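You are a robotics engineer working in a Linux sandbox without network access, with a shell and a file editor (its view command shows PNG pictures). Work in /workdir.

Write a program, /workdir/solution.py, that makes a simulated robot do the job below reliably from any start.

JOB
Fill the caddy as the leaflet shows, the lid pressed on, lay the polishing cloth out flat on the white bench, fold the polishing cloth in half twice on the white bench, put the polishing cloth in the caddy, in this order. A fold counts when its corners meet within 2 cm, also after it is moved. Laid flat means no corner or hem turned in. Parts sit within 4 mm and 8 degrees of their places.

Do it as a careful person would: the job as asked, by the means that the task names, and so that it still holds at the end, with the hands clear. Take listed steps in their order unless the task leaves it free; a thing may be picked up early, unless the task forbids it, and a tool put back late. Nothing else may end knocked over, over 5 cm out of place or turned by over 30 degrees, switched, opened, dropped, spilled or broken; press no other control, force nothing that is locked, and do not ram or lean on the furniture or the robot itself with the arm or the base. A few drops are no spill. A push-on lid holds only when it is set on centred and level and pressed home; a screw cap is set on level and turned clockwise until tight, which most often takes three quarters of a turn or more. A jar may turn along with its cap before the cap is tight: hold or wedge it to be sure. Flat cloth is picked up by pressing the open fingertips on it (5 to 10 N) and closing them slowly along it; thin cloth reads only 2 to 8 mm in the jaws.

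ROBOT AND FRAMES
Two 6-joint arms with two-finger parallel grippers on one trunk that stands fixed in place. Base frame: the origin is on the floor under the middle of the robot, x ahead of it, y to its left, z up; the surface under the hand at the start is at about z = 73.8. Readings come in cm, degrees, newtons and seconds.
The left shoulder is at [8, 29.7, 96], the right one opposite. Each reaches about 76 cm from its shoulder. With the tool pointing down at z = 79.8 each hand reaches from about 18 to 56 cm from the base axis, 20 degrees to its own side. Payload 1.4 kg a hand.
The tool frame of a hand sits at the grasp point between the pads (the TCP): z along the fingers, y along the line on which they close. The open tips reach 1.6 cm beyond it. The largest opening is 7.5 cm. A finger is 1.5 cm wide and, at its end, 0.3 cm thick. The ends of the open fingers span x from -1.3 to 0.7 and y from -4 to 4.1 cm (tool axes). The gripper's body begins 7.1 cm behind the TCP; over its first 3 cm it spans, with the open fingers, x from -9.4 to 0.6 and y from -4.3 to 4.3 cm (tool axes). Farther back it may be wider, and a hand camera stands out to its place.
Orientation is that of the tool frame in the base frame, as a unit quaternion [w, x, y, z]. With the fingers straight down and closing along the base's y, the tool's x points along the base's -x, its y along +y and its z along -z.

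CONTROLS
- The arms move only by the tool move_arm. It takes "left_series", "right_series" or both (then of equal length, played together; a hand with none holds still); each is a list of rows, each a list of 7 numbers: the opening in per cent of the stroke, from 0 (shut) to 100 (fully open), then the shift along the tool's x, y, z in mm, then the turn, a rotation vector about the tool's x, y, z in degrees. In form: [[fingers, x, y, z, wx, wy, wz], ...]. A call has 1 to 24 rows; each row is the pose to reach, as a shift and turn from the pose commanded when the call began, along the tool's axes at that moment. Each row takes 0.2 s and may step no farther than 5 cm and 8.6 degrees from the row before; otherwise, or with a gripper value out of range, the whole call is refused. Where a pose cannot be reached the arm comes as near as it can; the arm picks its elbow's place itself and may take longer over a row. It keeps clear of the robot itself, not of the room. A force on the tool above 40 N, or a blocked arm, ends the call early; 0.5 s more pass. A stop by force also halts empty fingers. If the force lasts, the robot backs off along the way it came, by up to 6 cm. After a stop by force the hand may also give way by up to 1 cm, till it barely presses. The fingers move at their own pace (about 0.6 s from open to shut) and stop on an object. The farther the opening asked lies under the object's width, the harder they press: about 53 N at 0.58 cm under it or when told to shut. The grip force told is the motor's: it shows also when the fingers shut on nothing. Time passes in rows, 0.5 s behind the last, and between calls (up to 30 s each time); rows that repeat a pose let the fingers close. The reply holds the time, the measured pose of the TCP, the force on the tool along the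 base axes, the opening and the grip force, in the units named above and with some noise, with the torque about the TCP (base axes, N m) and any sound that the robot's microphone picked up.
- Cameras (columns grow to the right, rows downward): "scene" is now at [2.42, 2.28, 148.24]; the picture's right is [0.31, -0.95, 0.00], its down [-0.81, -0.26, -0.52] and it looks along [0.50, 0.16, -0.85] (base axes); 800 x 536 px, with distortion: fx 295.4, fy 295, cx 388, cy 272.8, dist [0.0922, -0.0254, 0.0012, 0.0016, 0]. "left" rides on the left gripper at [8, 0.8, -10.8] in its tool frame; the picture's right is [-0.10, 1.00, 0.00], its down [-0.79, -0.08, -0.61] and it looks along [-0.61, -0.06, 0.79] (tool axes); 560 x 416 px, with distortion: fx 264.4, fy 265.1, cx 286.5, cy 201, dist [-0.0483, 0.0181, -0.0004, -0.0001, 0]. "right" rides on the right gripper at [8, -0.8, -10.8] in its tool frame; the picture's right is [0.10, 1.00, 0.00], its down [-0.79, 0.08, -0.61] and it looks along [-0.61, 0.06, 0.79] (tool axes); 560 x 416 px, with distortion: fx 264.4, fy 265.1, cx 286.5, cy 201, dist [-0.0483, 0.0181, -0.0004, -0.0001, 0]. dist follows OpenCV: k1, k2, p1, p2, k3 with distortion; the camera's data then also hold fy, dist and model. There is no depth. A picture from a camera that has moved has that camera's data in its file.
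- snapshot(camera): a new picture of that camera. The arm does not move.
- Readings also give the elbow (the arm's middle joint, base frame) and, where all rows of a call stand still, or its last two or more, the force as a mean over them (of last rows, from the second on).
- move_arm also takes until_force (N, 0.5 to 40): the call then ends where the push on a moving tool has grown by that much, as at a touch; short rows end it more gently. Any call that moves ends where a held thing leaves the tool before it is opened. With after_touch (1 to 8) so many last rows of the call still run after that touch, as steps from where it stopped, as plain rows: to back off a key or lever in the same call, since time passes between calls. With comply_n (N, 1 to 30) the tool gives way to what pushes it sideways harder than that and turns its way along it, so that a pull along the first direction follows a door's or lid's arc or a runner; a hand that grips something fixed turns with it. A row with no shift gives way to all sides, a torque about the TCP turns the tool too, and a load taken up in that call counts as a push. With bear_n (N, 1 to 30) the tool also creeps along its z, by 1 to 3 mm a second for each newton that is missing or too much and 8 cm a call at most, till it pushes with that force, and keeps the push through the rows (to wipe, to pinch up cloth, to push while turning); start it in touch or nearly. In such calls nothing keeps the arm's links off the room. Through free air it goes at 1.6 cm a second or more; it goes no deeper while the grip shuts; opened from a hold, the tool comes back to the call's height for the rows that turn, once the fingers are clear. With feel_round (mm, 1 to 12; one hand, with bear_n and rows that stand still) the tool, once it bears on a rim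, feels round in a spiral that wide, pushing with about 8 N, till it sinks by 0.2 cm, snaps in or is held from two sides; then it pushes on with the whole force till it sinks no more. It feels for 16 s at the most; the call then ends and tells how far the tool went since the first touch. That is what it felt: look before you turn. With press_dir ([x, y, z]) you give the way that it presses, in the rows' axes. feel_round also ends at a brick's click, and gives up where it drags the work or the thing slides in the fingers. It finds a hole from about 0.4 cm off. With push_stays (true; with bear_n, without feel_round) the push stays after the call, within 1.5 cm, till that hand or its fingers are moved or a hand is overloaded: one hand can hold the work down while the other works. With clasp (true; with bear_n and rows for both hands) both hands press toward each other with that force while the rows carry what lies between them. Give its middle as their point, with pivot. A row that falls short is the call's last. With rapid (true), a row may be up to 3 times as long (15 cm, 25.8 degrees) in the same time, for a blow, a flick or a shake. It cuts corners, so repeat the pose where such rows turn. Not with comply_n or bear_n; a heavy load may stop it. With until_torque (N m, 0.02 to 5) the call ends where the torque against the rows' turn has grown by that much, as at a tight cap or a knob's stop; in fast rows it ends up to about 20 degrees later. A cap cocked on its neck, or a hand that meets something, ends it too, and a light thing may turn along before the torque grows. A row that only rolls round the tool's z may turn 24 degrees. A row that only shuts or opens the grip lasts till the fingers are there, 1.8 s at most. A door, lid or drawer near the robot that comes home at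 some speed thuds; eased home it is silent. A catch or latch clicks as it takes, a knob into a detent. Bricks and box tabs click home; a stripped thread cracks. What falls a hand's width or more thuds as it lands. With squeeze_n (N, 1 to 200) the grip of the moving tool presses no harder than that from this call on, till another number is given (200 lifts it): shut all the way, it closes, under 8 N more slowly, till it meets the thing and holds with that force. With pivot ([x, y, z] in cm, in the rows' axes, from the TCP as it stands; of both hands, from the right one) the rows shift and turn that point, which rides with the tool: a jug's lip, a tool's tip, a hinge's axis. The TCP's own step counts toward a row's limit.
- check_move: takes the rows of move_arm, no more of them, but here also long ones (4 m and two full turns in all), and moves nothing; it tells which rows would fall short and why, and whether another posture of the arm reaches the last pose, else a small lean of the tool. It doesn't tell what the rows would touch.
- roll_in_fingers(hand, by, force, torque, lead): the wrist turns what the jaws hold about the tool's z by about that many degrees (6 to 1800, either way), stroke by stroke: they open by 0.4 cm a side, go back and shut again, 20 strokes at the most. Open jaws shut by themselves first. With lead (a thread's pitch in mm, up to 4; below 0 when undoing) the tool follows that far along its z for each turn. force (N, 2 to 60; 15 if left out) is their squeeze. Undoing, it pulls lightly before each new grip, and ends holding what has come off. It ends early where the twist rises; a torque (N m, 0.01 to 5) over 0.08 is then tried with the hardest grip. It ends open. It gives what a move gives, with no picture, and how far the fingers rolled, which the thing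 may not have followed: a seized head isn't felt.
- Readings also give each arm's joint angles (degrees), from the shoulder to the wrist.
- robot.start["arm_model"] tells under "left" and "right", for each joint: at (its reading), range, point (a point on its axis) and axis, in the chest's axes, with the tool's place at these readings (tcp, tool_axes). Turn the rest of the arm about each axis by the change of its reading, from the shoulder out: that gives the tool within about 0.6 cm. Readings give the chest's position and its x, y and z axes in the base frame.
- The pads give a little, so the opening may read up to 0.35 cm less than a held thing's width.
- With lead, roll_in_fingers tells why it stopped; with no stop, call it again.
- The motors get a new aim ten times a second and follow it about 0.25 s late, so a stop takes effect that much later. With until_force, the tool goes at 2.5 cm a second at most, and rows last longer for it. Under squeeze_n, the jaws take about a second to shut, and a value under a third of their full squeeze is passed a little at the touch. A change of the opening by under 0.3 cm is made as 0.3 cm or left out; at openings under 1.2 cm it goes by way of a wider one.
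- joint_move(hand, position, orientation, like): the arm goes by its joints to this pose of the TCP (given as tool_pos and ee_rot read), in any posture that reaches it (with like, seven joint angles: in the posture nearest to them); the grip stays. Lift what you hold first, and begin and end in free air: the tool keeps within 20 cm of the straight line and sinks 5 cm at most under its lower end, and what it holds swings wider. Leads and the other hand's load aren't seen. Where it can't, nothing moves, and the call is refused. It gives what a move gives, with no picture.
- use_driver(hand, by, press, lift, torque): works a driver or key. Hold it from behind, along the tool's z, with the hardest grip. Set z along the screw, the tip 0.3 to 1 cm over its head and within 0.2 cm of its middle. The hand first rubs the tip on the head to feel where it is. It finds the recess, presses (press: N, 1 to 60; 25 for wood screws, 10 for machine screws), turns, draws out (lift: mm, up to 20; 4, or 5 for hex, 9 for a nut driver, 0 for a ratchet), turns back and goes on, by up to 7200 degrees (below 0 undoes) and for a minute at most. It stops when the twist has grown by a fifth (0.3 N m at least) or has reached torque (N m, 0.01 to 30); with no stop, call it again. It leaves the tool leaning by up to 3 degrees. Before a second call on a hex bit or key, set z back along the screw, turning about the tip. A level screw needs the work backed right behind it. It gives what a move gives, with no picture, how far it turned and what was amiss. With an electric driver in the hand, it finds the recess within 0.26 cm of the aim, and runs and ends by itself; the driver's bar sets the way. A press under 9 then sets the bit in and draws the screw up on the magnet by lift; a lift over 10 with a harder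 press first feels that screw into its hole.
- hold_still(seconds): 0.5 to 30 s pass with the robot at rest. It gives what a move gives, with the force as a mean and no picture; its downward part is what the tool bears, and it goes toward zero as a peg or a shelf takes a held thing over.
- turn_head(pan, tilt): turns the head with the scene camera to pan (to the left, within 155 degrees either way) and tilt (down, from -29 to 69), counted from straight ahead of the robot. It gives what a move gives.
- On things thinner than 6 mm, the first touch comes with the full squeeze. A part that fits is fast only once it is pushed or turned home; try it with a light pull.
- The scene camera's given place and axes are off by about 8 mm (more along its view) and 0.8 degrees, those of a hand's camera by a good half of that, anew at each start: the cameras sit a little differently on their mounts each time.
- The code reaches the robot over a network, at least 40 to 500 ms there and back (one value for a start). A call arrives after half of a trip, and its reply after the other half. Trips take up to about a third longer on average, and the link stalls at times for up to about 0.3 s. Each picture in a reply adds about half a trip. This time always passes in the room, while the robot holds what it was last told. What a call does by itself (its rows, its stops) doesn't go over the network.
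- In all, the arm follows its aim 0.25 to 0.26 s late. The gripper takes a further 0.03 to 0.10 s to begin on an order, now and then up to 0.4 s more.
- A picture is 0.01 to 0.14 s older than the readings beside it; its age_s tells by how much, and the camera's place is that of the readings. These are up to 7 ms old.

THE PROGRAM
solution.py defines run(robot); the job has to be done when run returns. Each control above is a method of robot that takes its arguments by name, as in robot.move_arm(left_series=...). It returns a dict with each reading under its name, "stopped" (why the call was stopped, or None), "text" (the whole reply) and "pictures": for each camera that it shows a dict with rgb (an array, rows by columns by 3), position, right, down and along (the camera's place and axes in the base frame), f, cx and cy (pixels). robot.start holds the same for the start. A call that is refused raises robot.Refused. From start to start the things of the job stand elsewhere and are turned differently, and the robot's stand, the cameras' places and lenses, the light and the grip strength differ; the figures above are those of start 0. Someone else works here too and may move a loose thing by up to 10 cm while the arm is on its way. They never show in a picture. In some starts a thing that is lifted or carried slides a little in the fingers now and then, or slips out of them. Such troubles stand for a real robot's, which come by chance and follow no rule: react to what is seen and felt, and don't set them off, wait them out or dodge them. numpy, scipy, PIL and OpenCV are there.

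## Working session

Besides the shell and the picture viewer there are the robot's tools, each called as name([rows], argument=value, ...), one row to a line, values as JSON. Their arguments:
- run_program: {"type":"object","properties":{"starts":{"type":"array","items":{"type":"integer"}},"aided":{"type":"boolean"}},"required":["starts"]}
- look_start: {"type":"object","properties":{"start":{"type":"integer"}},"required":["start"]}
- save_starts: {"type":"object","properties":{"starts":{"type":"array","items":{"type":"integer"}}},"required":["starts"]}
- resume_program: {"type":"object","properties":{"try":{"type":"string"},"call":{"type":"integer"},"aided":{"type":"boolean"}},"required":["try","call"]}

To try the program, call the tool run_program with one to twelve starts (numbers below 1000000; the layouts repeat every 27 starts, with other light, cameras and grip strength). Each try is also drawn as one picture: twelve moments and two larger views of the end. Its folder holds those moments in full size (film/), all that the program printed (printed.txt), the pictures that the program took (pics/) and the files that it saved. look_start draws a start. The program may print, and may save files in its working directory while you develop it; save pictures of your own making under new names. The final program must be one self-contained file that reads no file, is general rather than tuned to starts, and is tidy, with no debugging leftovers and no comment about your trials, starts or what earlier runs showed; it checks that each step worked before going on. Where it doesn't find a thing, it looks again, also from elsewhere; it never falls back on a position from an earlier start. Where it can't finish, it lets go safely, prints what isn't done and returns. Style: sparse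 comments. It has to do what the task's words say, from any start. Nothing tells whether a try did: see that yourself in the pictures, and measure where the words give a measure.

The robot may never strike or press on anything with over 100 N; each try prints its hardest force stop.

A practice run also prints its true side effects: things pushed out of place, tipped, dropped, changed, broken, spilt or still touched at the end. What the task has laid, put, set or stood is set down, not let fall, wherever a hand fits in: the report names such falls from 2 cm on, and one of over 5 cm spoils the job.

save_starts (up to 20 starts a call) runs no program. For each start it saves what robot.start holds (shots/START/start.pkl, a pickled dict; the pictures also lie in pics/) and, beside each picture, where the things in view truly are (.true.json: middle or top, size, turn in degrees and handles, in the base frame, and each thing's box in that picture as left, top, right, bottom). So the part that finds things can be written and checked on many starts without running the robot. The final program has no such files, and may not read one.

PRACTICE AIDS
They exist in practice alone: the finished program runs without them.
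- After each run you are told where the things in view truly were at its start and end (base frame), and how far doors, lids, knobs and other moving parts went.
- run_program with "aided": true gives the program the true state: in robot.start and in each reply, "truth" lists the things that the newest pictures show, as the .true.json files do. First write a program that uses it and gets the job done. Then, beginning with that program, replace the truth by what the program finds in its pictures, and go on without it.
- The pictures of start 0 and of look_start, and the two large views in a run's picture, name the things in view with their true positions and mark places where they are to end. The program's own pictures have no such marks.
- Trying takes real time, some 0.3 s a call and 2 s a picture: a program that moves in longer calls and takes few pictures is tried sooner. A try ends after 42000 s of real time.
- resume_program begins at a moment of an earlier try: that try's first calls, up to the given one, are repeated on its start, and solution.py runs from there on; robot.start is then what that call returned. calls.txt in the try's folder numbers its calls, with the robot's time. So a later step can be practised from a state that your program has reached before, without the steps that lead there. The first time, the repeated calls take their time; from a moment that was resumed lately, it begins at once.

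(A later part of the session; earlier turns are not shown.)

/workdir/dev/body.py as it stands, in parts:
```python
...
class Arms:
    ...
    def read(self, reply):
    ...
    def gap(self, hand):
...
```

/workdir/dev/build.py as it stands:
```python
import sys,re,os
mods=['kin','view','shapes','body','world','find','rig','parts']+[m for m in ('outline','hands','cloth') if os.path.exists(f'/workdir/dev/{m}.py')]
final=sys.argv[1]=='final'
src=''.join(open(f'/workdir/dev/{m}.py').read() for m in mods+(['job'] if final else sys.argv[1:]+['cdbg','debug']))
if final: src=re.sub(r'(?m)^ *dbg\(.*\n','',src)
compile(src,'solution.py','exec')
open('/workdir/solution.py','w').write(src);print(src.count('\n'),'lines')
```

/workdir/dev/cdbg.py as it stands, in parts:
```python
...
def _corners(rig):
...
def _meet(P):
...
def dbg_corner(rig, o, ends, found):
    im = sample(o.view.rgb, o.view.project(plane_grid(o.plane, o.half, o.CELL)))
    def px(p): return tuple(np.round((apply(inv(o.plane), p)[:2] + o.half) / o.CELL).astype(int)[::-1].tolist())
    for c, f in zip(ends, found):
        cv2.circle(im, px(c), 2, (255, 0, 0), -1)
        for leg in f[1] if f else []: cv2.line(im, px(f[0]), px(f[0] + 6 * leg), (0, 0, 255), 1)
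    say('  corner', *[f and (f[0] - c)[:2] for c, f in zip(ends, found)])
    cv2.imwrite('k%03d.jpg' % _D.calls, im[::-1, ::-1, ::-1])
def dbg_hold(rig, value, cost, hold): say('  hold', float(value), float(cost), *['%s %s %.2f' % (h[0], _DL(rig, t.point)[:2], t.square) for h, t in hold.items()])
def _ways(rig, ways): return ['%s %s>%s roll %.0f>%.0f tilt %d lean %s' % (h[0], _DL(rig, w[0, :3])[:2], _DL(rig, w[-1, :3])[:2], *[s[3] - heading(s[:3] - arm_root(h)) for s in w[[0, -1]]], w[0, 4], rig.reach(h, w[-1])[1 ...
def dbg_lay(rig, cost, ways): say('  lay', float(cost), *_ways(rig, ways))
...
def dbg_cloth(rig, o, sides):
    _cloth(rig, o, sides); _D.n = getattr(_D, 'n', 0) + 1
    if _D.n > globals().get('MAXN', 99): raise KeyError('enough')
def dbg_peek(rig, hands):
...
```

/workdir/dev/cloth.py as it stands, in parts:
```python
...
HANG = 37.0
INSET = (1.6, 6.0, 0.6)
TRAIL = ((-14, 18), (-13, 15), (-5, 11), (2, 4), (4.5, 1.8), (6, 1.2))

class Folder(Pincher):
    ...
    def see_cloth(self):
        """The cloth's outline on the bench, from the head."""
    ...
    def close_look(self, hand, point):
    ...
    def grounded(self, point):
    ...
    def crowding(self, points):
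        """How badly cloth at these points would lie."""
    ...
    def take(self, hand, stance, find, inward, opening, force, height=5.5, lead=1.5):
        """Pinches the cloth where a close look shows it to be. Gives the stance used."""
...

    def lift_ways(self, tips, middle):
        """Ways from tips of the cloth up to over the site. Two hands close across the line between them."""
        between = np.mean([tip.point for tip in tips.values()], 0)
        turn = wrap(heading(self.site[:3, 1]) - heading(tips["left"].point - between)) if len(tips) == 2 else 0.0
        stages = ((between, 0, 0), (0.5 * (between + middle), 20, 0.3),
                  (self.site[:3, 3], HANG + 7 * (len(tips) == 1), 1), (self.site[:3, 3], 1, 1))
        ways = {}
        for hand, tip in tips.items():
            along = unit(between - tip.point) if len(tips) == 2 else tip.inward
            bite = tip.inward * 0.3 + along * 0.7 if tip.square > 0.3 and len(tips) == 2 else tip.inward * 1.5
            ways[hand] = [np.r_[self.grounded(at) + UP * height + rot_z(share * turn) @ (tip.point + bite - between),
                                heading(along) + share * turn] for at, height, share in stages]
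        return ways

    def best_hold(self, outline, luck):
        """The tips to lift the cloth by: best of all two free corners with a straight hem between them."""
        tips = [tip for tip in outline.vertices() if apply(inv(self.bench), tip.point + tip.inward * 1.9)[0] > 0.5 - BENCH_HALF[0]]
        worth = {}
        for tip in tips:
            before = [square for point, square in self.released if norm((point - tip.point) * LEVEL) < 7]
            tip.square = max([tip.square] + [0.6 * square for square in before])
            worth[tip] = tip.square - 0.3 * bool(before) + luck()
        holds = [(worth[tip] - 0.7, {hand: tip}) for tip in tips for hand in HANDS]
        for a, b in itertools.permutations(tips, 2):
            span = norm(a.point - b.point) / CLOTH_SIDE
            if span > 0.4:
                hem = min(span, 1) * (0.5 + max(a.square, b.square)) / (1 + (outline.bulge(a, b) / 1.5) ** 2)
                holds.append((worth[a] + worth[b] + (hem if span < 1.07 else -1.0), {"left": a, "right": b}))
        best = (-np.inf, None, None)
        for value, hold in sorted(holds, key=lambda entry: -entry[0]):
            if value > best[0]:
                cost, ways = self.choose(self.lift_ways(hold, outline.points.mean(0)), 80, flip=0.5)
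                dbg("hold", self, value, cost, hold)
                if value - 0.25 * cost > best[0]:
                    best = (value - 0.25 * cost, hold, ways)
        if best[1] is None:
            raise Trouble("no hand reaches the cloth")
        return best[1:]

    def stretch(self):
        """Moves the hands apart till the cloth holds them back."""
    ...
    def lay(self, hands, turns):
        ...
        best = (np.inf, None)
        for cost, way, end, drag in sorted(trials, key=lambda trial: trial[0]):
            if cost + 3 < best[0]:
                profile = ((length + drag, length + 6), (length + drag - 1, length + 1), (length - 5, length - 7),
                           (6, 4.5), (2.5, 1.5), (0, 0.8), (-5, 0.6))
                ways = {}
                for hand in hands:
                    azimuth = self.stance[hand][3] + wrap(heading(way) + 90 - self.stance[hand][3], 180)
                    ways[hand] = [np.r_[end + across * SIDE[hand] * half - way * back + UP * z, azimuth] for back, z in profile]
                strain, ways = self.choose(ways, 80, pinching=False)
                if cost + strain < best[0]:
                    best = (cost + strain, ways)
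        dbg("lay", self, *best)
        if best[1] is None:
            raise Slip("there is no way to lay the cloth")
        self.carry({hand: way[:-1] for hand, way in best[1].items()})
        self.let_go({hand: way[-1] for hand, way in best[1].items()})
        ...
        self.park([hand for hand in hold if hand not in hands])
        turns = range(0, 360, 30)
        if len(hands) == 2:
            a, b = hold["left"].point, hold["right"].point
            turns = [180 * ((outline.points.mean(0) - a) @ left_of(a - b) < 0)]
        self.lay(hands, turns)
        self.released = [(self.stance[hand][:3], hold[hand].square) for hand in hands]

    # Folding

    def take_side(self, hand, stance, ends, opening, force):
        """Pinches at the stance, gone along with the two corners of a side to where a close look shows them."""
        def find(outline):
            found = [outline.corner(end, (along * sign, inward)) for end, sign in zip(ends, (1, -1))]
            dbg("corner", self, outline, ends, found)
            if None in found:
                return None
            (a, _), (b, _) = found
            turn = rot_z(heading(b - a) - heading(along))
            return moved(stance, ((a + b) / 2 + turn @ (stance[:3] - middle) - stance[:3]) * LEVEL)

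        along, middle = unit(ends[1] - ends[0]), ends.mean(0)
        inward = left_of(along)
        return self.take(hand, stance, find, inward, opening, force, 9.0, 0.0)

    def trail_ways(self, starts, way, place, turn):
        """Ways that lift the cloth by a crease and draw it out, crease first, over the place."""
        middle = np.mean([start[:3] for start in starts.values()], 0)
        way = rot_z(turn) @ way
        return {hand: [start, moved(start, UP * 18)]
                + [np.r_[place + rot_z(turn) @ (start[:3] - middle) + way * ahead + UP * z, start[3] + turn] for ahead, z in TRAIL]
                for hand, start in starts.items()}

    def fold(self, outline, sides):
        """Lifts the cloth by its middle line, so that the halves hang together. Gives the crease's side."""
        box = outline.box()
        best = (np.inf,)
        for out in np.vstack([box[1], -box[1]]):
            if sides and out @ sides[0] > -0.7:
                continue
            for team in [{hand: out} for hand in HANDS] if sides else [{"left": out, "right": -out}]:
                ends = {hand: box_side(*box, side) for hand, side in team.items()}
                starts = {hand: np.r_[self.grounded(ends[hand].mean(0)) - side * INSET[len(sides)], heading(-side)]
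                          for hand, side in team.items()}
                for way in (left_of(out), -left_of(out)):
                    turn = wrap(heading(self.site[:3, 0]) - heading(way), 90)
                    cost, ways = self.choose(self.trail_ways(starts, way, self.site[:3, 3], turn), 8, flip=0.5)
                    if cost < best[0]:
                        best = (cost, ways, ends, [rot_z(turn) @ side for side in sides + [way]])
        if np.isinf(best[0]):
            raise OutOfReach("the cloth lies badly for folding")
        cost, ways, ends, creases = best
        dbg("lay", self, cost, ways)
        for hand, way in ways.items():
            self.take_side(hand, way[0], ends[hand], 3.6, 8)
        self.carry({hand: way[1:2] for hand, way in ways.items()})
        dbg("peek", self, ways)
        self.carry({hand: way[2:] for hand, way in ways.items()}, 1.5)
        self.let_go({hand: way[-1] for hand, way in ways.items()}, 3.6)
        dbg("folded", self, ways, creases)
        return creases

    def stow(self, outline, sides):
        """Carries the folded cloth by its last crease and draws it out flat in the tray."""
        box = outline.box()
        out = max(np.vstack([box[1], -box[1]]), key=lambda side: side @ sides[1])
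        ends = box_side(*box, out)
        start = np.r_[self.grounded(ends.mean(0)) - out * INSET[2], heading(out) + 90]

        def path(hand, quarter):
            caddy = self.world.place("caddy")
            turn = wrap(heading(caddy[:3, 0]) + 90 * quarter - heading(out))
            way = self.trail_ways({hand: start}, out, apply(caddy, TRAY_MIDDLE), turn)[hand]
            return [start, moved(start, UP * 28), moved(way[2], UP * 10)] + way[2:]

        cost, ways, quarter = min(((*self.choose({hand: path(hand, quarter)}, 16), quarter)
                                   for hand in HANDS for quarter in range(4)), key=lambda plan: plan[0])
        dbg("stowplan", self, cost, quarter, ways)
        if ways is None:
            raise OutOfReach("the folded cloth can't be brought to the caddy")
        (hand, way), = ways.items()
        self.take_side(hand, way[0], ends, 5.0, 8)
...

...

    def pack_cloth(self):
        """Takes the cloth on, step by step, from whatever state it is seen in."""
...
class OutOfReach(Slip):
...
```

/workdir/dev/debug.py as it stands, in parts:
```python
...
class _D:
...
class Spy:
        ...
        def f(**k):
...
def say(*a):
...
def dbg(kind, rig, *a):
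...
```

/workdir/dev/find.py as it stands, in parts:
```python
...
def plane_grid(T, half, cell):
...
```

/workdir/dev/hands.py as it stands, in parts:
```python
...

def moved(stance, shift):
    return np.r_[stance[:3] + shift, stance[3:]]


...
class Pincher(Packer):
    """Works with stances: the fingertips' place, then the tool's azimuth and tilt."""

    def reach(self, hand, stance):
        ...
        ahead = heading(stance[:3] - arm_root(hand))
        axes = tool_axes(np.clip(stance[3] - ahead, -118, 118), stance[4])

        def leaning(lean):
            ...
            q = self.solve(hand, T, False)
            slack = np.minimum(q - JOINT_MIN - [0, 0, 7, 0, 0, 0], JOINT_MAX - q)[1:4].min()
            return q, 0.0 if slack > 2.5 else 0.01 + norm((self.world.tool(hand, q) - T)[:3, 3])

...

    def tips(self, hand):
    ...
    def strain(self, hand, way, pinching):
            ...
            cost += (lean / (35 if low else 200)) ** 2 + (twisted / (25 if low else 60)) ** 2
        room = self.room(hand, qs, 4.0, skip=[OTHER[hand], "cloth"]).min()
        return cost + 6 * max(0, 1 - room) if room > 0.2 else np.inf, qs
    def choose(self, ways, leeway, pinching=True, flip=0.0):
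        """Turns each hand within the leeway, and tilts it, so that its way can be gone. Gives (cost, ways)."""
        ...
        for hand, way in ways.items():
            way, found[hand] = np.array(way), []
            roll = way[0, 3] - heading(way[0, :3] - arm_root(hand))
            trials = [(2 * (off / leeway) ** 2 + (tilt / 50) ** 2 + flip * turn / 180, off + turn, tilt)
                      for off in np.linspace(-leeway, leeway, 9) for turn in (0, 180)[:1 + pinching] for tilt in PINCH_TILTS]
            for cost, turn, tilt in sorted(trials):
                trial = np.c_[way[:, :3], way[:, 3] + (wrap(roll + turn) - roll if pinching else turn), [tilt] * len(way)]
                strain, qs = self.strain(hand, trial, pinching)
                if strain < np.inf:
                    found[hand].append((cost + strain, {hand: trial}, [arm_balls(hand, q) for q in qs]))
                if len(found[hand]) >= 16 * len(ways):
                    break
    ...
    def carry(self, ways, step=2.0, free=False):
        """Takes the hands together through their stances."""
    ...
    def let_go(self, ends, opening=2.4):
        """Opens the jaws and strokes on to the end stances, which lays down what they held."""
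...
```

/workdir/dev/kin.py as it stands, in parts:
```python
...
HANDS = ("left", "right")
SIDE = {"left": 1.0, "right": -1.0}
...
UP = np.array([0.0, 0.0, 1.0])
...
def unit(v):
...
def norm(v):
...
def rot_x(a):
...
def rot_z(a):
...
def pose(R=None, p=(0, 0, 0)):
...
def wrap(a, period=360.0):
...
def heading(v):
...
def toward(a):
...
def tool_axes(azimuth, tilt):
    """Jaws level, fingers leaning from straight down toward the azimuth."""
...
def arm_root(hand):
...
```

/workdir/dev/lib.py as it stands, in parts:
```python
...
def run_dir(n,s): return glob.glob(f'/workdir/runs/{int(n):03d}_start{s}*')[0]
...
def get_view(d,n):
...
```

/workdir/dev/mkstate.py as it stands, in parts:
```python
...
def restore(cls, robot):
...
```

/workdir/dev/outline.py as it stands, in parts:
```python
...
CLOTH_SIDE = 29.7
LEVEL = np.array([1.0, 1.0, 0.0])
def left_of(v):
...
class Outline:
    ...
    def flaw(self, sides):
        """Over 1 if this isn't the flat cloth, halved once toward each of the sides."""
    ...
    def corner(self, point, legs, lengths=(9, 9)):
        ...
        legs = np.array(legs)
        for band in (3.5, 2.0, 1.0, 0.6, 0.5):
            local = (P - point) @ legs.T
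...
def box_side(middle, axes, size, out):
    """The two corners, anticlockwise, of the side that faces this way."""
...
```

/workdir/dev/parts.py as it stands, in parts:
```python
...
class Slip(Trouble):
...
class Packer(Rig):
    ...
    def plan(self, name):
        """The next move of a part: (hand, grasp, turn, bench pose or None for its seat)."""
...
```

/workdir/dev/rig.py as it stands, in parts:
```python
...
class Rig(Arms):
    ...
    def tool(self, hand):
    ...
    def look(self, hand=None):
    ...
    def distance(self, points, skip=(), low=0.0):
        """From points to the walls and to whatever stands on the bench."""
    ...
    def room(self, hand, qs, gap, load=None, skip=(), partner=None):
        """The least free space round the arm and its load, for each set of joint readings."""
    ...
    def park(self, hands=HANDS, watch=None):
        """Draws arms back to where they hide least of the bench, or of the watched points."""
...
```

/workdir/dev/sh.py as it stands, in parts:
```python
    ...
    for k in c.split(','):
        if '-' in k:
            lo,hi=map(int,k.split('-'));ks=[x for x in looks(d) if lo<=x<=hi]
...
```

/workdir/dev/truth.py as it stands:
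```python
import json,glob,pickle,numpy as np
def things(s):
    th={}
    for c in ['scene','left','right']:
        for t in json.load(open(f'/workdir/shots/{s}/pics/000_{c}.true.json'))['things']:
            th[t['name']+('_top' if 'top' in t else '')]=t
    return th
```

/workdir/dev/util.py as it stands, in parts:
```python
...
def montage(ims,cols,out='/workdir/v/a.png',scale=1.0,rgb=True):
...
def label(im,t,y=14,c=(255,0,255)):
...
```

```bash
cd /workdir/dev; cp cloth.py cloth_hang.txt; python - <<'E'
import re
s=open('hands.py').read()
s=s.replace('''the fingertips' place, then the tool's azimuth and tilt."""''','''the fingertips' place, then the tool's azimuth, tilt and bank."""''')
s=s.replace('''axes = tool_axes(np.clip(stance[3] - ahead, -118, 118), stance[4])''','''axes = rot_z(np.clip(stance[3] - ahead, -118, 118)) @ rot_x(stance[5]) @ tool_axes(0, stance[4])''')
s=s.replace('''JOINT_MAX - q)[1:4].min()''','''JOINT_MAX - q)[1:5].min()''')
s=s.replace('''room = self.room(hand, qs, 4.0, skip''','''room = self.room(hand, qs, 1.5 if way[-1, 5] else 4.0, skip''')
old=s[s.index("            way, found[hand] = np.array(way), []"):s.index("                strain, qs = self.strain(hand, trial")]
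new='''            way, found[hand] = np.array(way), []
            roll = way[0, 3] - heading(way[0, :3] - arm_root(hand))
            trials = [(2 * (off / leeway) ** 2 + ((tilt - way[0, 4]) / 45) ** 2 + flip * turn / 180 + 8 * (1 - bank) ** 1.5,
                       off + turn, tilt, -bank if turn else bank)
                      for off in np.linspace(-leeway, leeway, 9 if leeway > 30 else 5) for turn in (0, 180)[:1 + pinching]
                      for tilt in PINCH_TILTS for bank in ((1, 0.8, 0.6, 0.3) if way[-1, 5] else (1,))]
            for cost, turn, tilt, bank in sorted(trials):
                azimuths = way[:, 3] + (wrap(roll + turn) - roll if pinching else turn)
                trial = np.c_[way[:, :3], azimuths, [tilt] * len(way), way[:, 5] * bank]
'''
s=s.replace(old,new)
s=s.replace('''def moved(stance, shift):''','''def stance_at(point, azimuth, tilt=0.0, bank=0.0):
    return np.r_[point, azimuth, tilt, bank]


def moved(stance, shift):''')
open('hands.py','w').write(s)

c=open('cloth.py').read()
c=c[:c.index("    # Folding")]+'''    # Folding

    def by_corner(self, outline, stance, corner, legs):
        """The stance, gone along with a corner to where the outline shows that."""
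        found = outline.corner(corner, legs)
        dbg("corner", self, outline, [corner], [found])
        if found is None:
            return None
        turn = wrap(heading(found[1][0]) - heading(legs[0]))
        return moved(stance, (found[0] + rot_z(turn) @ (stance[:3] - corner) - stance[:3]) * LEVEL)

    def take_hem(self, hand, stance, corner, legs, style):
        self.take(hand, stance, lambda seen: self.by_corner(seen, stance, corner, legs), legs[1], style.opening, style.force)

    def hem_stance(self, corner, legs, style):
        return stance_at(self.grounded(corner) + legs[0] * style.aside + legs[1] * (style.bite - style.opening / 2), heading(legs[0]))

    def arc(self, mate, legs, style, azimuth, tilt=0.0):
        """The way on which a held hem comes over onto a corner, with the fingers pointing ever more toward the crease."""
        bank = BANK * np.sign(left_of(toward(azimuth)) @ legs[1])
        end = self.grounded(mate) + legs[0] * style.aside + legs[1] * style.short + UP * style.low
        return [stance_at(end + legs[1] * back + UP * z, azimuth, tilt, bank * share) for back, z, share in ARC]

    def close_fold(self, ways, mates):
        """Goes the ways, which end in arcs, and lays the hem on the corners as the hands see them."""
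        self.carry({hand: way[:-2] for hand, way in ways.items()}, 1.5, free=True)
        for hand, way in ways.items():
            end = self.by_corner(self.close_look(hand, mates[hand][0]), way[-1], *mates[hand])
            if end is not None:
                way += end - way[-1]
        self.carry({hand: way[-2:] for hand, way in ways.items()}, 1.0, free=True)
        self.carry({hand: way[-1:] for hand, way in ways.items()}, free=True)
        dbg("down", self, mates)
        self.let_go({hand: moved(way[-1], -self.tool(hand)[:3, 2] * 3.5) for hand, way in ways.items()}, 1.4)
        dbg("down", self, mates)

    def first_fold(self, outline):
        """Lifts the cloth by a hem, trails half of it out and comes back. Gives the side on which the hems meet."""
        style, box = FOLDS[0], outline.box()
        best = (np.inf,)
        for out in np.vstack([box[1], -box[1]]):
            ends = sorted(box_side(*box, out), key=lambda end: -end @ self.site[:3, 1])
            holds = {hand: (end, (unit(other - end), -out)) for hand, end, other in zip(HANDS, ends, ends[::-1])}
            starts = {hand: self.hem_stance(*hold, style) for hand, hold in holds.items()}
            cost, ways = self.choose(self.lift_ways(starts, box[0]), 24, flip=0.5)
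            best = min(best, (cost, ways, holds), key=lambda plan: plan[0])
        if np.isinf(best[0]):
            raise OutOfReach("the cloth lies badly for folding")
        _, ways, holds = best
        dbg("lay", self, *best[:2])
        for hand in HANDS:
            self.take_hem(hand, ways[hand][0], *holds[hand], style)
        self.carry({hand: way[1:3] for hand, way in ways.items()})
        dbg("down", self, holds)
        self.stretch()
        across, trials = self.site[:3, 1], []
        for sense, aside, run, drag in itertools.product((1, -1), (0, 3, -3), range(-15, 4, 3), (6, 3)):
            way = self.site[:3, 0] * sense
            hem = self.site[:3, 3] + way * run + across * aside
            strip = plane_grid(pose(rot_z(heading(way)), hem + way * 7), (9, 15), 2)
            cost = self.crowding(strip.reshape(-1, 3)) + max(0, 2 - self.distance(strip[0] - way * drag + UP, ["cloth"]).min())
            trials.append((cost + (aside / 3) ** 2 + ((run + 7) / 8) ** 2 - drag / 3, way, hem, drag))
        best = (np.inf,)
        for cost, way, hem, drag in sorted(trials, key=lambda trial: trial[0]):
            if cost + 3 < best[0]:
                mates = {hand: (hem + across * SIDE[hand] * CLOTH_SIDE / 2, (-across * SIDE[hand], way)) for hand in HANDS}
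                ways = {}
                for hand in HANDS:
                    azimuth, tilt = self.stance[hand][3:5]
                    arc = self.arc(*mates[hand], style, azimuth + wrap(heading(across) - azimuth, 180), tilt)
                    ways[hand] = [moved(arc[0], UP * z - way * back) for back, z in ((19 + drag, 23), (17 + drag, 18))] + arc
                strain, ways = self.choose(ways, 24, pinching=False)
                best = min(best, (cost + strain, ways, mates, -way), key=lambda plan: plan[0])
        if np.isinf(best[0]):
            raise Slip("there is no way to fold the cloth")
        dbg("lay", self, *best[:2])
        self.close_fold(*best[1:3])
        return best[3]

    def second_fold(self, outline, side):
        """Turns one end of the doubled cloth over onto the other. Gives the side on which they meet."""
        style, box = FOLDS[1], outline.box()
        out = max(np.vstack([box[1], -box[1]]), key=lambda axis: axis @ side)
        ends, best = box_side(*box, out), (np.inf,)
        for hand, (corner, mate) in itertools.product(HANDS, (ends, ends[::-1])):
            way = unit(mate - corner)
            start = self.hem_stance(corner, (-out, way), style)
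            stances = [start, moved(start, way * 5 + UP * 7)] + self.arc(mate, (-out, -way), style, start[3])
            cost, ways = self.choose({hand: stances}, 16, flip=0.5)
            cost += (max(0, norm((mate - arm_root("right")) * LEVEL) - 50) / 8) ** 2
            best = min(best, (cost, ways, hand, corner, mate, way), key=lambda plan: plan[0])
        if np.isinf(best[0]):
            raise OutOfReach("the cloth lies badly for folding")
        dbg("lay", self, *best[:2])
        _, ways, hand, corner, mate, way = best
        self.take_hem(hand, ways[hand][0], corner, (-out, way), style)
        dbg("down", self, {hand: (corner, (-out, way))})
        self.close_fold({hand: ways[hand][1:]}, {hand: (mate, (-out, -way))})
        return way

    def fold(self, outline, sides):
        return sides + [self.second_fold(outline, sides[0]) if sides else self.first_fold(outline)]

'''+c[c.index("    def stow("):]
c=c.replace('''INSET = (1.6, 6.0, 0.6)
''','''BANK = 50.0
ARC = ((17, 10, 0), (11, 9.5, 0.3), (5, 6, 0.7), (1.5, 2.2, 1), (0, 0, 1))
FOLDS = (SimpleNamespace(aside=1.0, bite=1.6, opening=3.0, force=5, short=1.4, low=0.9),
         SimpleNamespace(aside=4.0, bite=2.6, opening=4.0, force=8, short=2.2, low=1.4))
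''')
old=c[c.index("    def lift_ways("):c.index("    def best_hold(")]
new='''    def tip_stances(self, tips):
        """For pinching tips of the cloth. Two hands close across the line between them."""
        between, stances = np.mean([tip.point for tip in tips.values()], 0), {}
        for hand, tip in tips.items():
            along = unit(between - tip.point) if len(tips) == 2 else tip.inward
            bite = tip.inward * 0.3 + along * 0.7 if tip.square > 0.3 and len(tips) == 2 else tip.inward * 1.5
            stances[hand] = stance_at(self.grounded(tip.point + bite), heading(along))
        return stances

    def lift_ways(self, starts, middle):
        """Ways from these stances up to over the site, and down again there."""
        between = np.mean([start[:3] for start in starts.values()], 0)
        turn = wrap(heading(self.site[:3, 1]) - heading(starts["left"][:3] - between)) if len(starts) == 2 else 0.0
        stages = ((between, 0, 0), (0.5 * (between + middle), 20, 0.3),
                  (self.site[:3, 3], HANG + 7 * (len(starts) == 1), 1), (self.site[:3, 3], 1, 1))
        return {hand: [stance_at(self.grounded(at) + UP * height + rot_z(share * turn) @ (start[:3] - between), start[3] + share * turn)
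                       for at, height, share in stages] for hand, start in starts.items()}

'''
c=c.replace(old,new).replace("self.lift_ways(hold, outline.points.mean(0))","self.lift_ways(self.tip_stances(hold), outline.points.mean(0))")
c=c.replace("[np.r_[end + across * SIDE[hand] * half - way * back + UP * z, azimuth] for back, z in profile]","[stance_at(end + across * SIDE[hand] * half - way * back + UP * z, azimuth) for back, z in profile]")
open('cloth.py','w').write(c)
d=open('cdbg.py').read()
d=d.replace("tilt %d lean %s' %","tilt %d bank %d lean %s' %").replace("w[0, 4], rig.reach","w[0, 4], w[-1, 5], rig.reach")
d+='''def dbg_down(rig, mates):
    for h, (m, legs) in mates.items() if globals().get('DOWN') else []:
        v = rig.look(h); cv2.imwrite('p%03d.jpg' % _D.calls, v.rgb[:, :, ::-1]); P = _corners(rig); t = rig.tips(h); A = np.array([*legs, UP])
        near = [k for k in range(4) if norm((P[k] - t) * LEVEL) < 9 and P[k, 2] > t[2] - 14]
        say('  DOWN', h[0], 'z %.1f' % (t[2] - rig.world.level), rig.gap(h), *['%d%s' % (k, np.round(A @ (P[k] - rig.grounded(t)), 1)) for k in near], _meet(P) if len(near) > 1 else '')
'''
open('cdbg.py','w').write(d)
E
cat > c1.py <<'E'


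def run(robot):
    rig = restore(Folder, robot)
    rig.pack_cloth()
    rig.park(); rig.look(); say('END', _meet(_corners(rig)))
MAXN = 2; DOWN = 1
E
cd ..; python dev/mkstate.py 31:7:s35 20:6:flat; python dev/build.py state c1
```

```text
2506 lines
```

resume_program(try="031_start7", call=333, aided=true)

```text
start 7: the program ran to its end; ended at 695 s after 72 calls; force stops 0; side effects: none; picture: runs/034_start7/film.png
truly, at the start (base frame, cm): caddy middle [53.3, -23.3, 76.4], turned -96.0 degrees; beeswax tin middle [61.7, 17.6, 77.1], turned 18.0 degrees; round wax brush middle [64.2, 10.0, 80.4], turned 146.0 degrees; small oil flask middle [54.2, 3.0, 79.1], turned -13.0 degrees; cork block middle [45.8, 9.5, 77.3], turned -10.0 degrees; tin lid middle [53.8, 25.2, 75.5], turned -84.0 degrees; polishing cloth middle [39.6, 37.1, 77.3], its own corners [[42.9, 33.4, 75.0], [48.8, 41.9, 75.8], [41.4, 41.6, 79.3], [27.8, 36.1, 75.1]], 20% lying open; white bench top [61.0, 10.1, 75.0], turned -82.0 degrees; caddy top [49.3, -22.9, 75.5], turned -96.0 degrees; brush stand middle [56.0, -3.8, 76.1], turned -82.0 degrees
truly, at the end (base frame, cm): caddy middle [53.3, -23.3, 76.4], turned -96.0 degrees; beeswax tin middle [64.7, -17.2, 77.7], turned -47.0 degrees; round wax brush middle [64.2, -22.4, 81.0], turned 71.0 degrees; small oil flask middle [63.9, -26.9, 79.7], turned 11.0 degrees; cork block middle [63.2, -32.2, 77.9], turned -96.0 degrees; tin lid middle [64.7, -17.2, 79.6], turned -148.0 degrees; polishing cloth middle [52.0, 19.8, 75.1], its own corners [[46.5, 36.7, 75.6], [39.3, 8.2, 76.1], [44.7, 6.3, 75.1], [52.1, 34.7, 76.0]], 61% lying open; white bench top [61.0, 10.1, 75.0], turned -82.0 degrees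; caddy top [49.3, -22.9, 75.5], turned -96.0 degrees; brush stand middle [56.0, -3.8, 76.1], turned -82.0 degrees
KeyError: 'enough'
a96 F59 a60 real 226s
```

```bash
cd /workdir; dev/lg 34 7 0 999 'follow\|route\| obs \|touch\|STAGE\| inf \|^ ' 190 | head -50; python dev/sh.py 4 0.66 34:7:p,c,k
```

```text
3 570s CLOTH 0 area 0.96 flaw 0.87 [29.1 29.1] 1.20 0.80 open 0.97 
3 570s lay 0.28 l [13.5 22.7]>[26.4 22.5] roll -104>-108 tilt 0 bank 0 lean 0 r [ 5.1 48.5]>[17.2 47.9] roll 26>33 tilt 12 bank 0 lean 0
6 579s corner [-0.13 -0.96]
12 588s pinch left 0.16 [-99.12 0. 0. ]
14 591s corner [-0.32 0.44]
21 599s pinch right 0.16 [80.88 12. 0. ]
23 604s DOWN l z 37.6 0.16 3[-1. 1.5 38.2] 
24 604s DOWN r z 36.6 0.16 2[-0.3 -0.3 36. ] 
26 606s stretch 30.31 27.74
27 606s lay -1.61 l [14.7 17.8]>[22.2 20.5] roll -115>-110 tilt 0 bank 50 lean 0 r [ 5.2 43.9]>[12.7 46.6] roll 20>28 tilt 12 bank -50 lean 0
30 617s corner None
31 617s corner None
34 620s DOWN l z 1.3 0.16 0[-2. -4.7 0.8] 3[-0.8 0.7 2.5] MEET pairs [5.81 5.96] all 30.9
35 620s DOWN r z 1.2 0.16 1[ 0.2 -5.5 1.2] 2[-1.3 0.3 0.8] MEET pairs [5.81 6.01] all 31.0
39 625s DOWN l z 11.5 1.35 0[-1.5 -1.7 0.5] 3[0. 2.3 1.2] MEET pairs [4.41 5.84] all 31.1
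40 625s DOWN r z 10.9 1.35 1[ 1. -3.6 1.2] 2[-0.5 2. 0.3] MEET pairs [4.41 5.84] all 31.1
43 633s CLOTH 1 area 0.59 flaw 1.89 [17.4 30. ] 1.20 0.80 open 0.58 MEET pairs [4.41 5.84] all 31.1
43 633s hold 2.12 0.44 l [33.2 23.9] 0.51 r [22.5 51.7] 0.62
51 648s pinch right 0.21 [77.9 24. 0. ]
61 664s pinch left 0.21 [-82.1 0. 0. ]
63 670s stretch 29.58 27.31
64 671s lay -2.94 l [ 4.5 14. ]>[43. 28.] roll -108>-83 tilt 0 bank 0 lean 15 r [-5.1 40.3]>[33.5 54.3] roll 7>46 tilt 24 bank 0 lean 16
72 695s CLOTH 0 area 0.60 flaw 13.50 [17.6 29.9] 1.20 0.80 open 0.61 
72 695s Traceback (most recent call last):
KeyError: 'enough'
```

View /workdir/v/a.png

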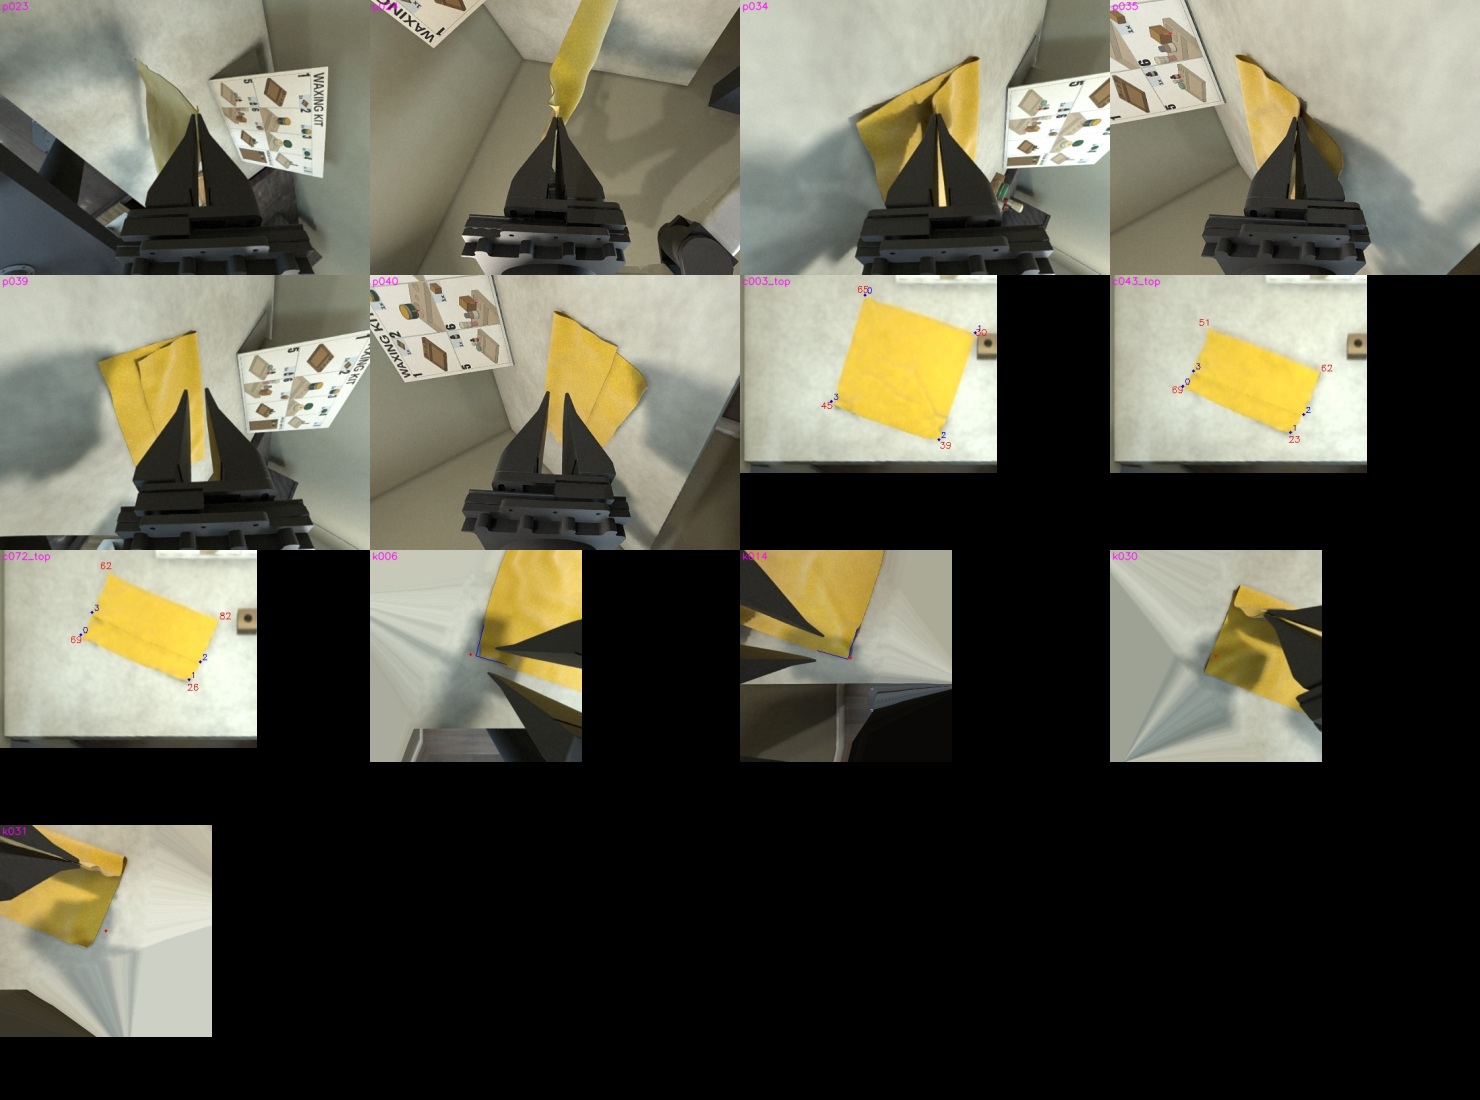

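```bash
cd /workdir; cat > dev/zo.py <<'E'
from lib import *
# zo.py cols scale half run:start:calls  (zoom round the fingertips)
ims=[];H=int(sys.argv[3])
for a in sys.argv[4:]:
    n,s,c=a.split(':');d=run_dir(n,s)
    ks=[int(os.path.basename(f)[1:4]) for f in sorted(glob.glob(d+'/p[0-9]*.jpg'))] if c=='p' else map(int,c.split(','))
    for k in ks:
        im=get_view(d,k).rgb[max(0,165-H):165+H,292-H:292+H];ims.append(label(cv2.resize(im,None,fx=float(sys.argv[2]),fy=float(sys.argv[2]),interpolation=cv2.INTER_CUBIC),f'{s}:{k}'))
montage(ims,int(sys.argv[1]),scale=1)
E
python dev/zo.py 3 2.6 80 34:7:23,34,39,24,35,40
```

```text
(no output)
```

View /workdir/v/a.png

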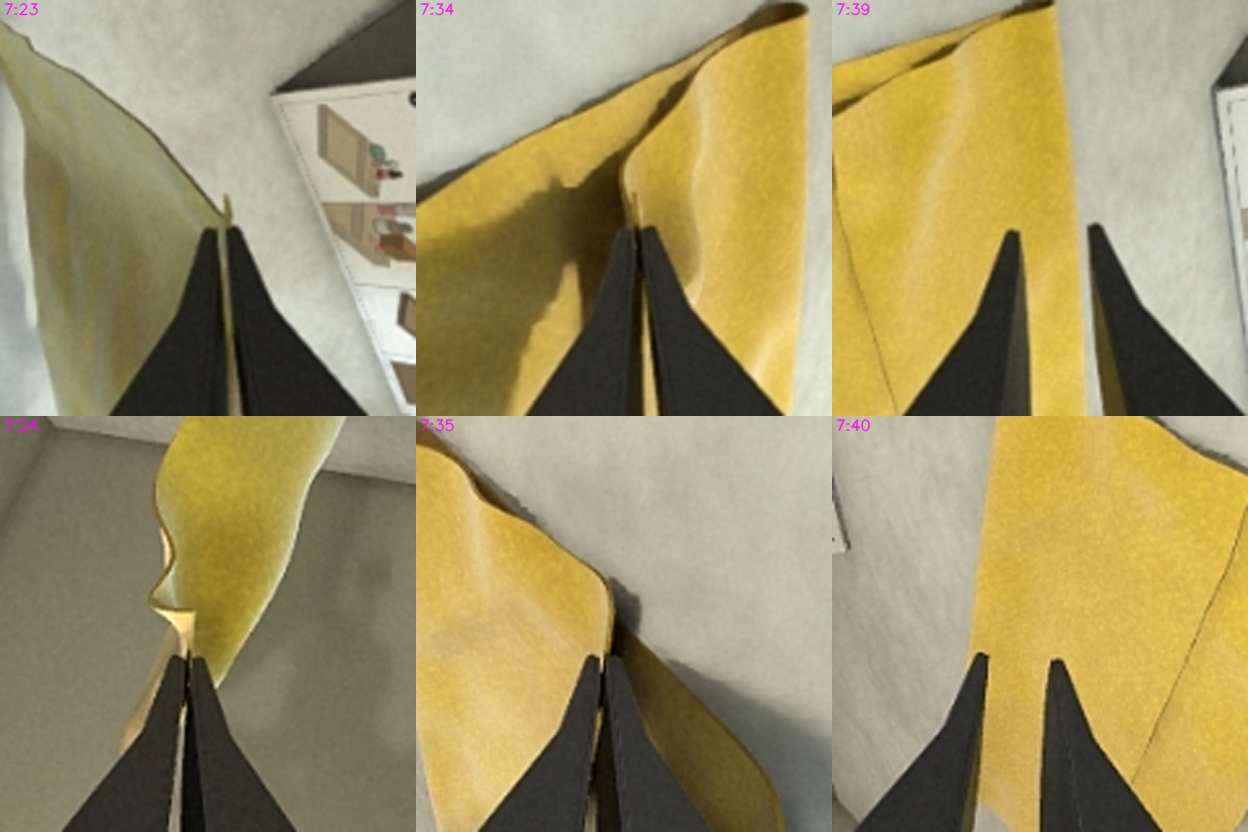

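```bash
cd /workdir/dev; python - <<'E'
s=open('outline.py').read()
s=s.replace("for band in (3.5, 2.0, 1.0, 0.6, 0.5):","for band in (6.0, 3.5, 2.0, 1.0, 0.6, 0.5):")
open('outline.py','w').write(s)
c=open('cloth.py').read()
c=c.replace("for back, z in ((19 + drag, 23), (17 + drag, 18))] + arc","for back, z in ((17 + drag, 23), (15 + drag, 19), (-3, 1))] + arc")
open('cloth.py','w').write(c)
d=open('cdbg.py').read()
d=d.replace("""    say('  corner', *[f and (f[0] - c)[:2] for c, f in zip(ends, found)])""","""    P = _corners(rig); f = found[0]; b = ''
    if P is not None and f:
        low = P[P[:, 2] < rig.world.level + 2.5]; b = (f[0] - low[np.argmin(norm(low - f[0]))]) if len(low) else np.zeros(3); _D.bias = {**getattr(_D, 'bias', {}), o.view.hand: b * LEVEL}; b = np.array([*f[1], UP]) @ b
    say('  corner', *[f and f[1] @ (f[0] - c) for c, f in zip(ends, found)], 'seen-true', b)""")
d=d.replace("A @ (P[k] - rig.grounded(t))","A @ (P[k] + getattr(_D, 'bias', {}).get(h, 0) - rig.grounded(t))")
d=d.replace("    if _D.n > globals().get('MAXN', 99): raise","    if _D.n > globals().get('MAXN', 99) or (globals().get('STRICT') and o.flaw(sides) > 1): raise")
open('cdbg.py','w').write(d)
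E
echo "STRICT = 1" >> c1.py; cd ..; python dev/build.py state c1
```

```text
2510 lines
```

resume_program(try="031_start7", call=333, aided=true)

```text
start 7: the program ran to its end; ended at 671 s after 65 calls; force stops 0; side effects: none; picture: runs/035_start7/film.png
truly, at the start (base frame, cm): caddy middle [53.3, -23.3, 76.4], turned -96.0 degrees; beeswax tin middle [61.7, 17.6, 77.1], turned 18.0 degrees; round wax brush middle [64.2, 10.0, 80.4], turned 146.0 degrees; small oil flask middle [54.2, 3.0, 79.1], turned -13.0 degrees; cork block middle [45.8, 9.5, 77.3], turned -10.0 degrees; tin lid middle [53.8, 25.2, 75.5], turned -84.0 degrees; polishing cloth middle [39.6, 37.1, 77.3], its own corners [[42.9, 33.4, 75.0], [48.8, 41.9, 75.8], [41.4, 41.6, 79.3], [27.8, 36.1, 75.1]], 20% lying open; white bench top [61.0, 10.1, 75.0], turned -82.0 degrees; caddy top [49.3, -22.9, 75.5], turned -96.0 degrees; brush stand middle [56.0, -3.8, 76.1], turned -82.0 degrees
truly, at the end (base frame, cm): caddy middle [53.3, -23.3, 76.4], turned -96.0 degrees; beeswax tin middle [64.7, -17.2, 77.7], turned -47.0 degrees; round wax brush middle [64.2, -22.4, 81.0], turned 71.0 degrees; small oil flask middle [63.9, -26.9, 79.7], turned 11.0 degrees; cork block middle [63.2, -32.2, 77.9], turned -96.0 degrees; tin lid middle [64.7, -17.2, 79.6], turned -148.0 degrees; polishing cloth middle [44.4, 17.9, 75.5], its own corners [[36.0, 30.1, 75.0], [36.5, 10.4, 75.8], [37.2, 10.2, 75.7], [38.1, 11.0, 78.1]], 36% lying open; white bench top [61.0, 10.1, 75.0], turned -82.0 degrees; caddy top [49.3, -22.9, 75.5], turned -96.0 degrees; brush stand middle [56.0, -3.8, 76.1], turned -82.0 degrees
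KeyError: 'enough'
a96 F51 G36 real 181s
```

```bash
cd /workdir; dev/lg 35 7 0 999 'follow\|route\| obs \|touch\|STAGE\| inf \|^ ' 190 | head -50; python dev/sh.py 4 0.66 35:7:p0[3-9],c,k0[3-9]
```

```text
3 570s CLOTH 0 area 0.96 flaw 0.87 [29.1 29.1] 1.20 0.80 open 0.97 
3 570s lay 0.28 l [13.5 22.7]>[26.4 22.5] roll -104>-108 tilt 0 bank 0 lean 0 r [ 5.1 48.5]>[17.2 47.9] roll 26>33 tilt 12 bank 0 lean 0
6 579s corner [ 1.12 -0.16] seen-true [ 0.26 -0.88 -1.43]
12 587s pinch left 0.18 [-99.12 0. 0. ]
14 590s corner [ 0.82 -0.87] seen-true [ 0.17 -0.4 -0.23]
20 598s pinch right 0.18 [80.88 12. 0. ]
22 603s DOWN l z 37.7 0.18 3[-0.7 0.2 39. ] 
23 603s DOWN r z 36.7 0.18 2[ 0.2 -0.8 36.3] 
25 605s stretch 30.31 27.65
26 606s lay -1.61 l [16.5 18.5]>[22.2 20.6] roll -114>-110 tilt 0 bank 50 lean 0 r [ 7.1 44.5]>[12.7 46.6] roll 22>28 tilt 12 bank -50 lean 0
29 616s corner [-2.2 0.94] seen-true [-0.12 -0.64 -0.82]
30 616s corner [ 2.36 -0.46] seen-true [-0.15 -0.38 -1.22]
33 620s DOWN l z 1.0 0.18 0[-1.2 -1.8 0.7] 3[-1. -0.4 2.8] MEET pairs [2.52 2.1 ] all 29.3
34 620s DOWN r z 1.1 0.18 1[-1.2 -1.9 1. ] 2[-1.3 0.1 0.6] MEET pairs [2.52 2.1 ] all 29.3
38 624s DOWN l z 11.7 1.38 0[-0.7 0.8 0.4] 3[-0.7 1.8 0.4] MEET pairs [0.92 1.1 ] all 29.7
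39 624s DOWN r z 10.7 1.38 1[-0.1 0.2 1. ] 2[0.3 1.1 0.6] MEET pairs [0.92 1.1 ] all 29.7
43 635s CLOTH 1 area 0.51 flaw 0.36 [15. 30.1] 0.80 0.60 open 0.52 MEET pairs [0.92 1.1 ] all 29.7
43 635s lay 0.00 l [26.1 20. ]>[14.9 44.8] roll -25>14 tilt 0 bank 50 lean 0
45 642s corner [-0.45 -0.03] seen-true [-0.9 0.02 -0.31]
53 654s pinch left 0.21 [-15.32 0. 0. ]
54 654s DOWN l z 1.7 0.21 0[-3.7 -2.8 1. ] 3[-2.3 -0.4 1.7] MEET pairs [2.9 1. ] all 29.0
56 658s corner [-0.88 0.58] seen-true [-1.23 -0.88 -0.91]
59 662s DOWN l z 1.5 0.18 1[-4.2 -2.6 1. ] 2[-3.5 -2.5 0.8] 3[-1.9 1. 2.8] MEET pairs [17.59 0.73] all 19.9
63 667s DOWN l z 11.1 1.38 1[-4. 0.3 0.9] 2[-3.3 0.3 0.8] 3[-2.6 1.3 3.2] MEET pairs [19.46 0.73] all 19.9
65 671s CLOTH 2 area 0.36 flaw 2.84 [15. 20.] 4.50 5.20 open 0.36 MEET pairs [19.46 0.73] all 19.9
65 671s Traceback (most recent call last):
KeyError: 'enough'
Traceback (most recent call last):
  File "/workdir/dev/sh.py", line 8, in <module>
    lo,hi=map(int,k.split('-'));ks=[x for x in looks(d) if lo<=x<=hi]
    ^^^^^
ValueError: invalid literal for int() with base 10: 'p0[3'
```

View /workdir/v/a.png

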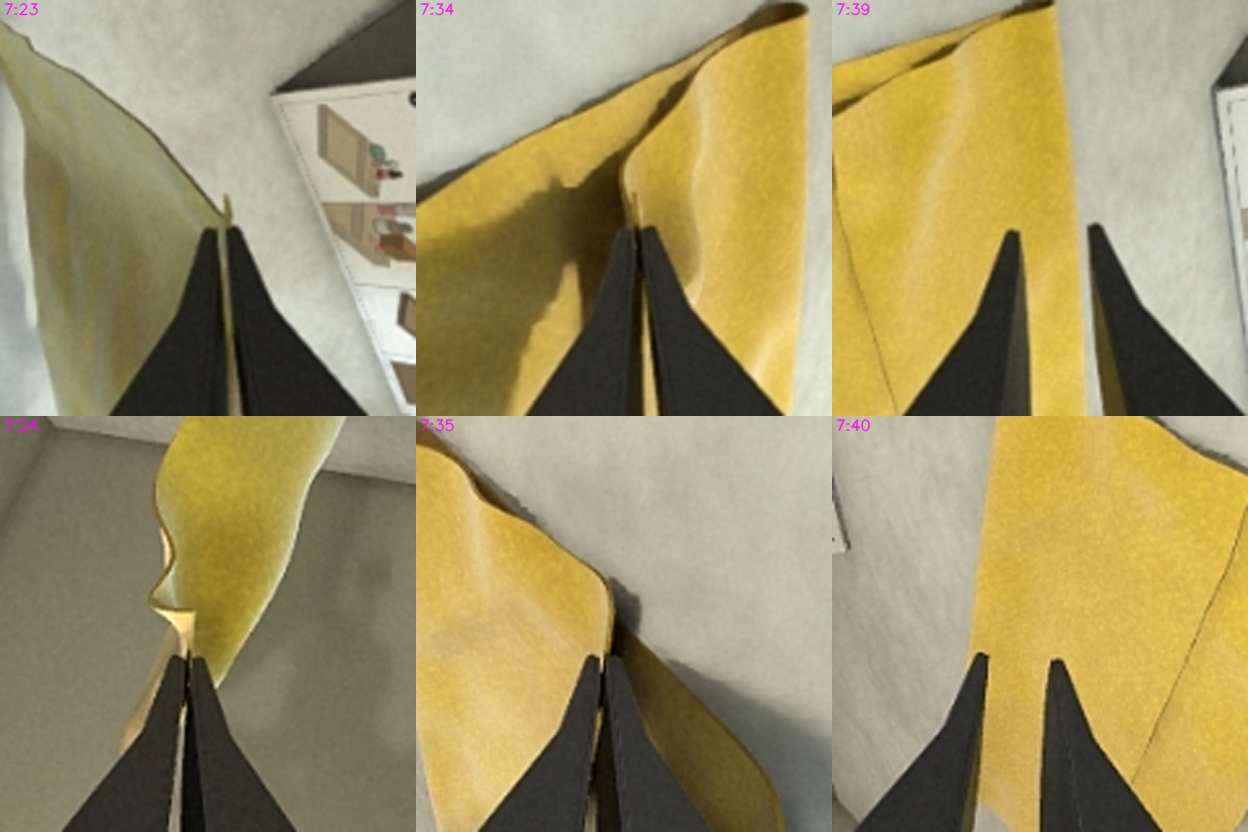

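```bash
cd /workdir; sed -i "s/if '-' in k:/if '-' in k and k[0].isdigit():/" dev/sh.py; ls runs/035_start7/*.pkl; sed -n '374,378p' runs/035_start7/calls.txt | cut -c1-100; cat > dev/c4.py <<'E'


def run(robot):
    rig = restore(Folder, robot)
    trials = [(0, 4, 8, 4, 2.6, 8), (1, 4, 12, 4, 3.0, 8), (0, 10, 5, 4, 2.6, 14), (1, 10, 8, 3, 2.0, 8)]
    for end, aside, bank, opening, bite, force in trials:
        box = rig.see_cloth().box(); site = rig.site
        out = min(np.vstack([box[1], -box[1]]), key=lambda a: a @ site[:3, 0])
        corner, mate = box_side(*box, out)[::1 - 2 * end]
        way = unit(mate - corner); legs = (-out, way)
        st = SimpleNamespace(aside=aside, bite=bite, opening=opening, force=force)
        cost, ways = rig.choose({'left': [rig.hem_stance(corner, legs, st)]}, 8, flip=0.5)
        s = ways['left'][0]; s[5] = bank * np.sign(left_of(toward(s[3])) @ way)
        say('TRIAL', end, aside, bank, opening, bite, force)
        try: rig.take_hem('left', s, corner, legs, st)
        except Slip as e: say(e); continue
        s = rig.stance['left']
        rig.carry({'left': [moved(s, UP * 2)]})
        dbg('down', rig, {'left': (corner, legs)})
        s = moved(s, -way * 3 - UP * 1); s[5] = 35 * np.sign(s[5])
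        rig.carry({'left': [s]})
        rig.let_go({'left': moved(s, -rig.tool('left')[:3, 2] * 3.5)}, 1.4)
DOWN = 1
E
python dev/mkstate.py 31:7:s35 20:6:flat 35:7:s43; python dev/build.py state c4
```

```text
runs/035_start7/replies.pkl
runs/035_start7/state_s3.pkl
runs/035_start7/state_s43.pkl
374 631.4 s move_arm
375 634.6 s move_arm
376 634.6 s snapshot
377 641.9 s move_arm
378 641.9 s snapshot
2525 lines
```

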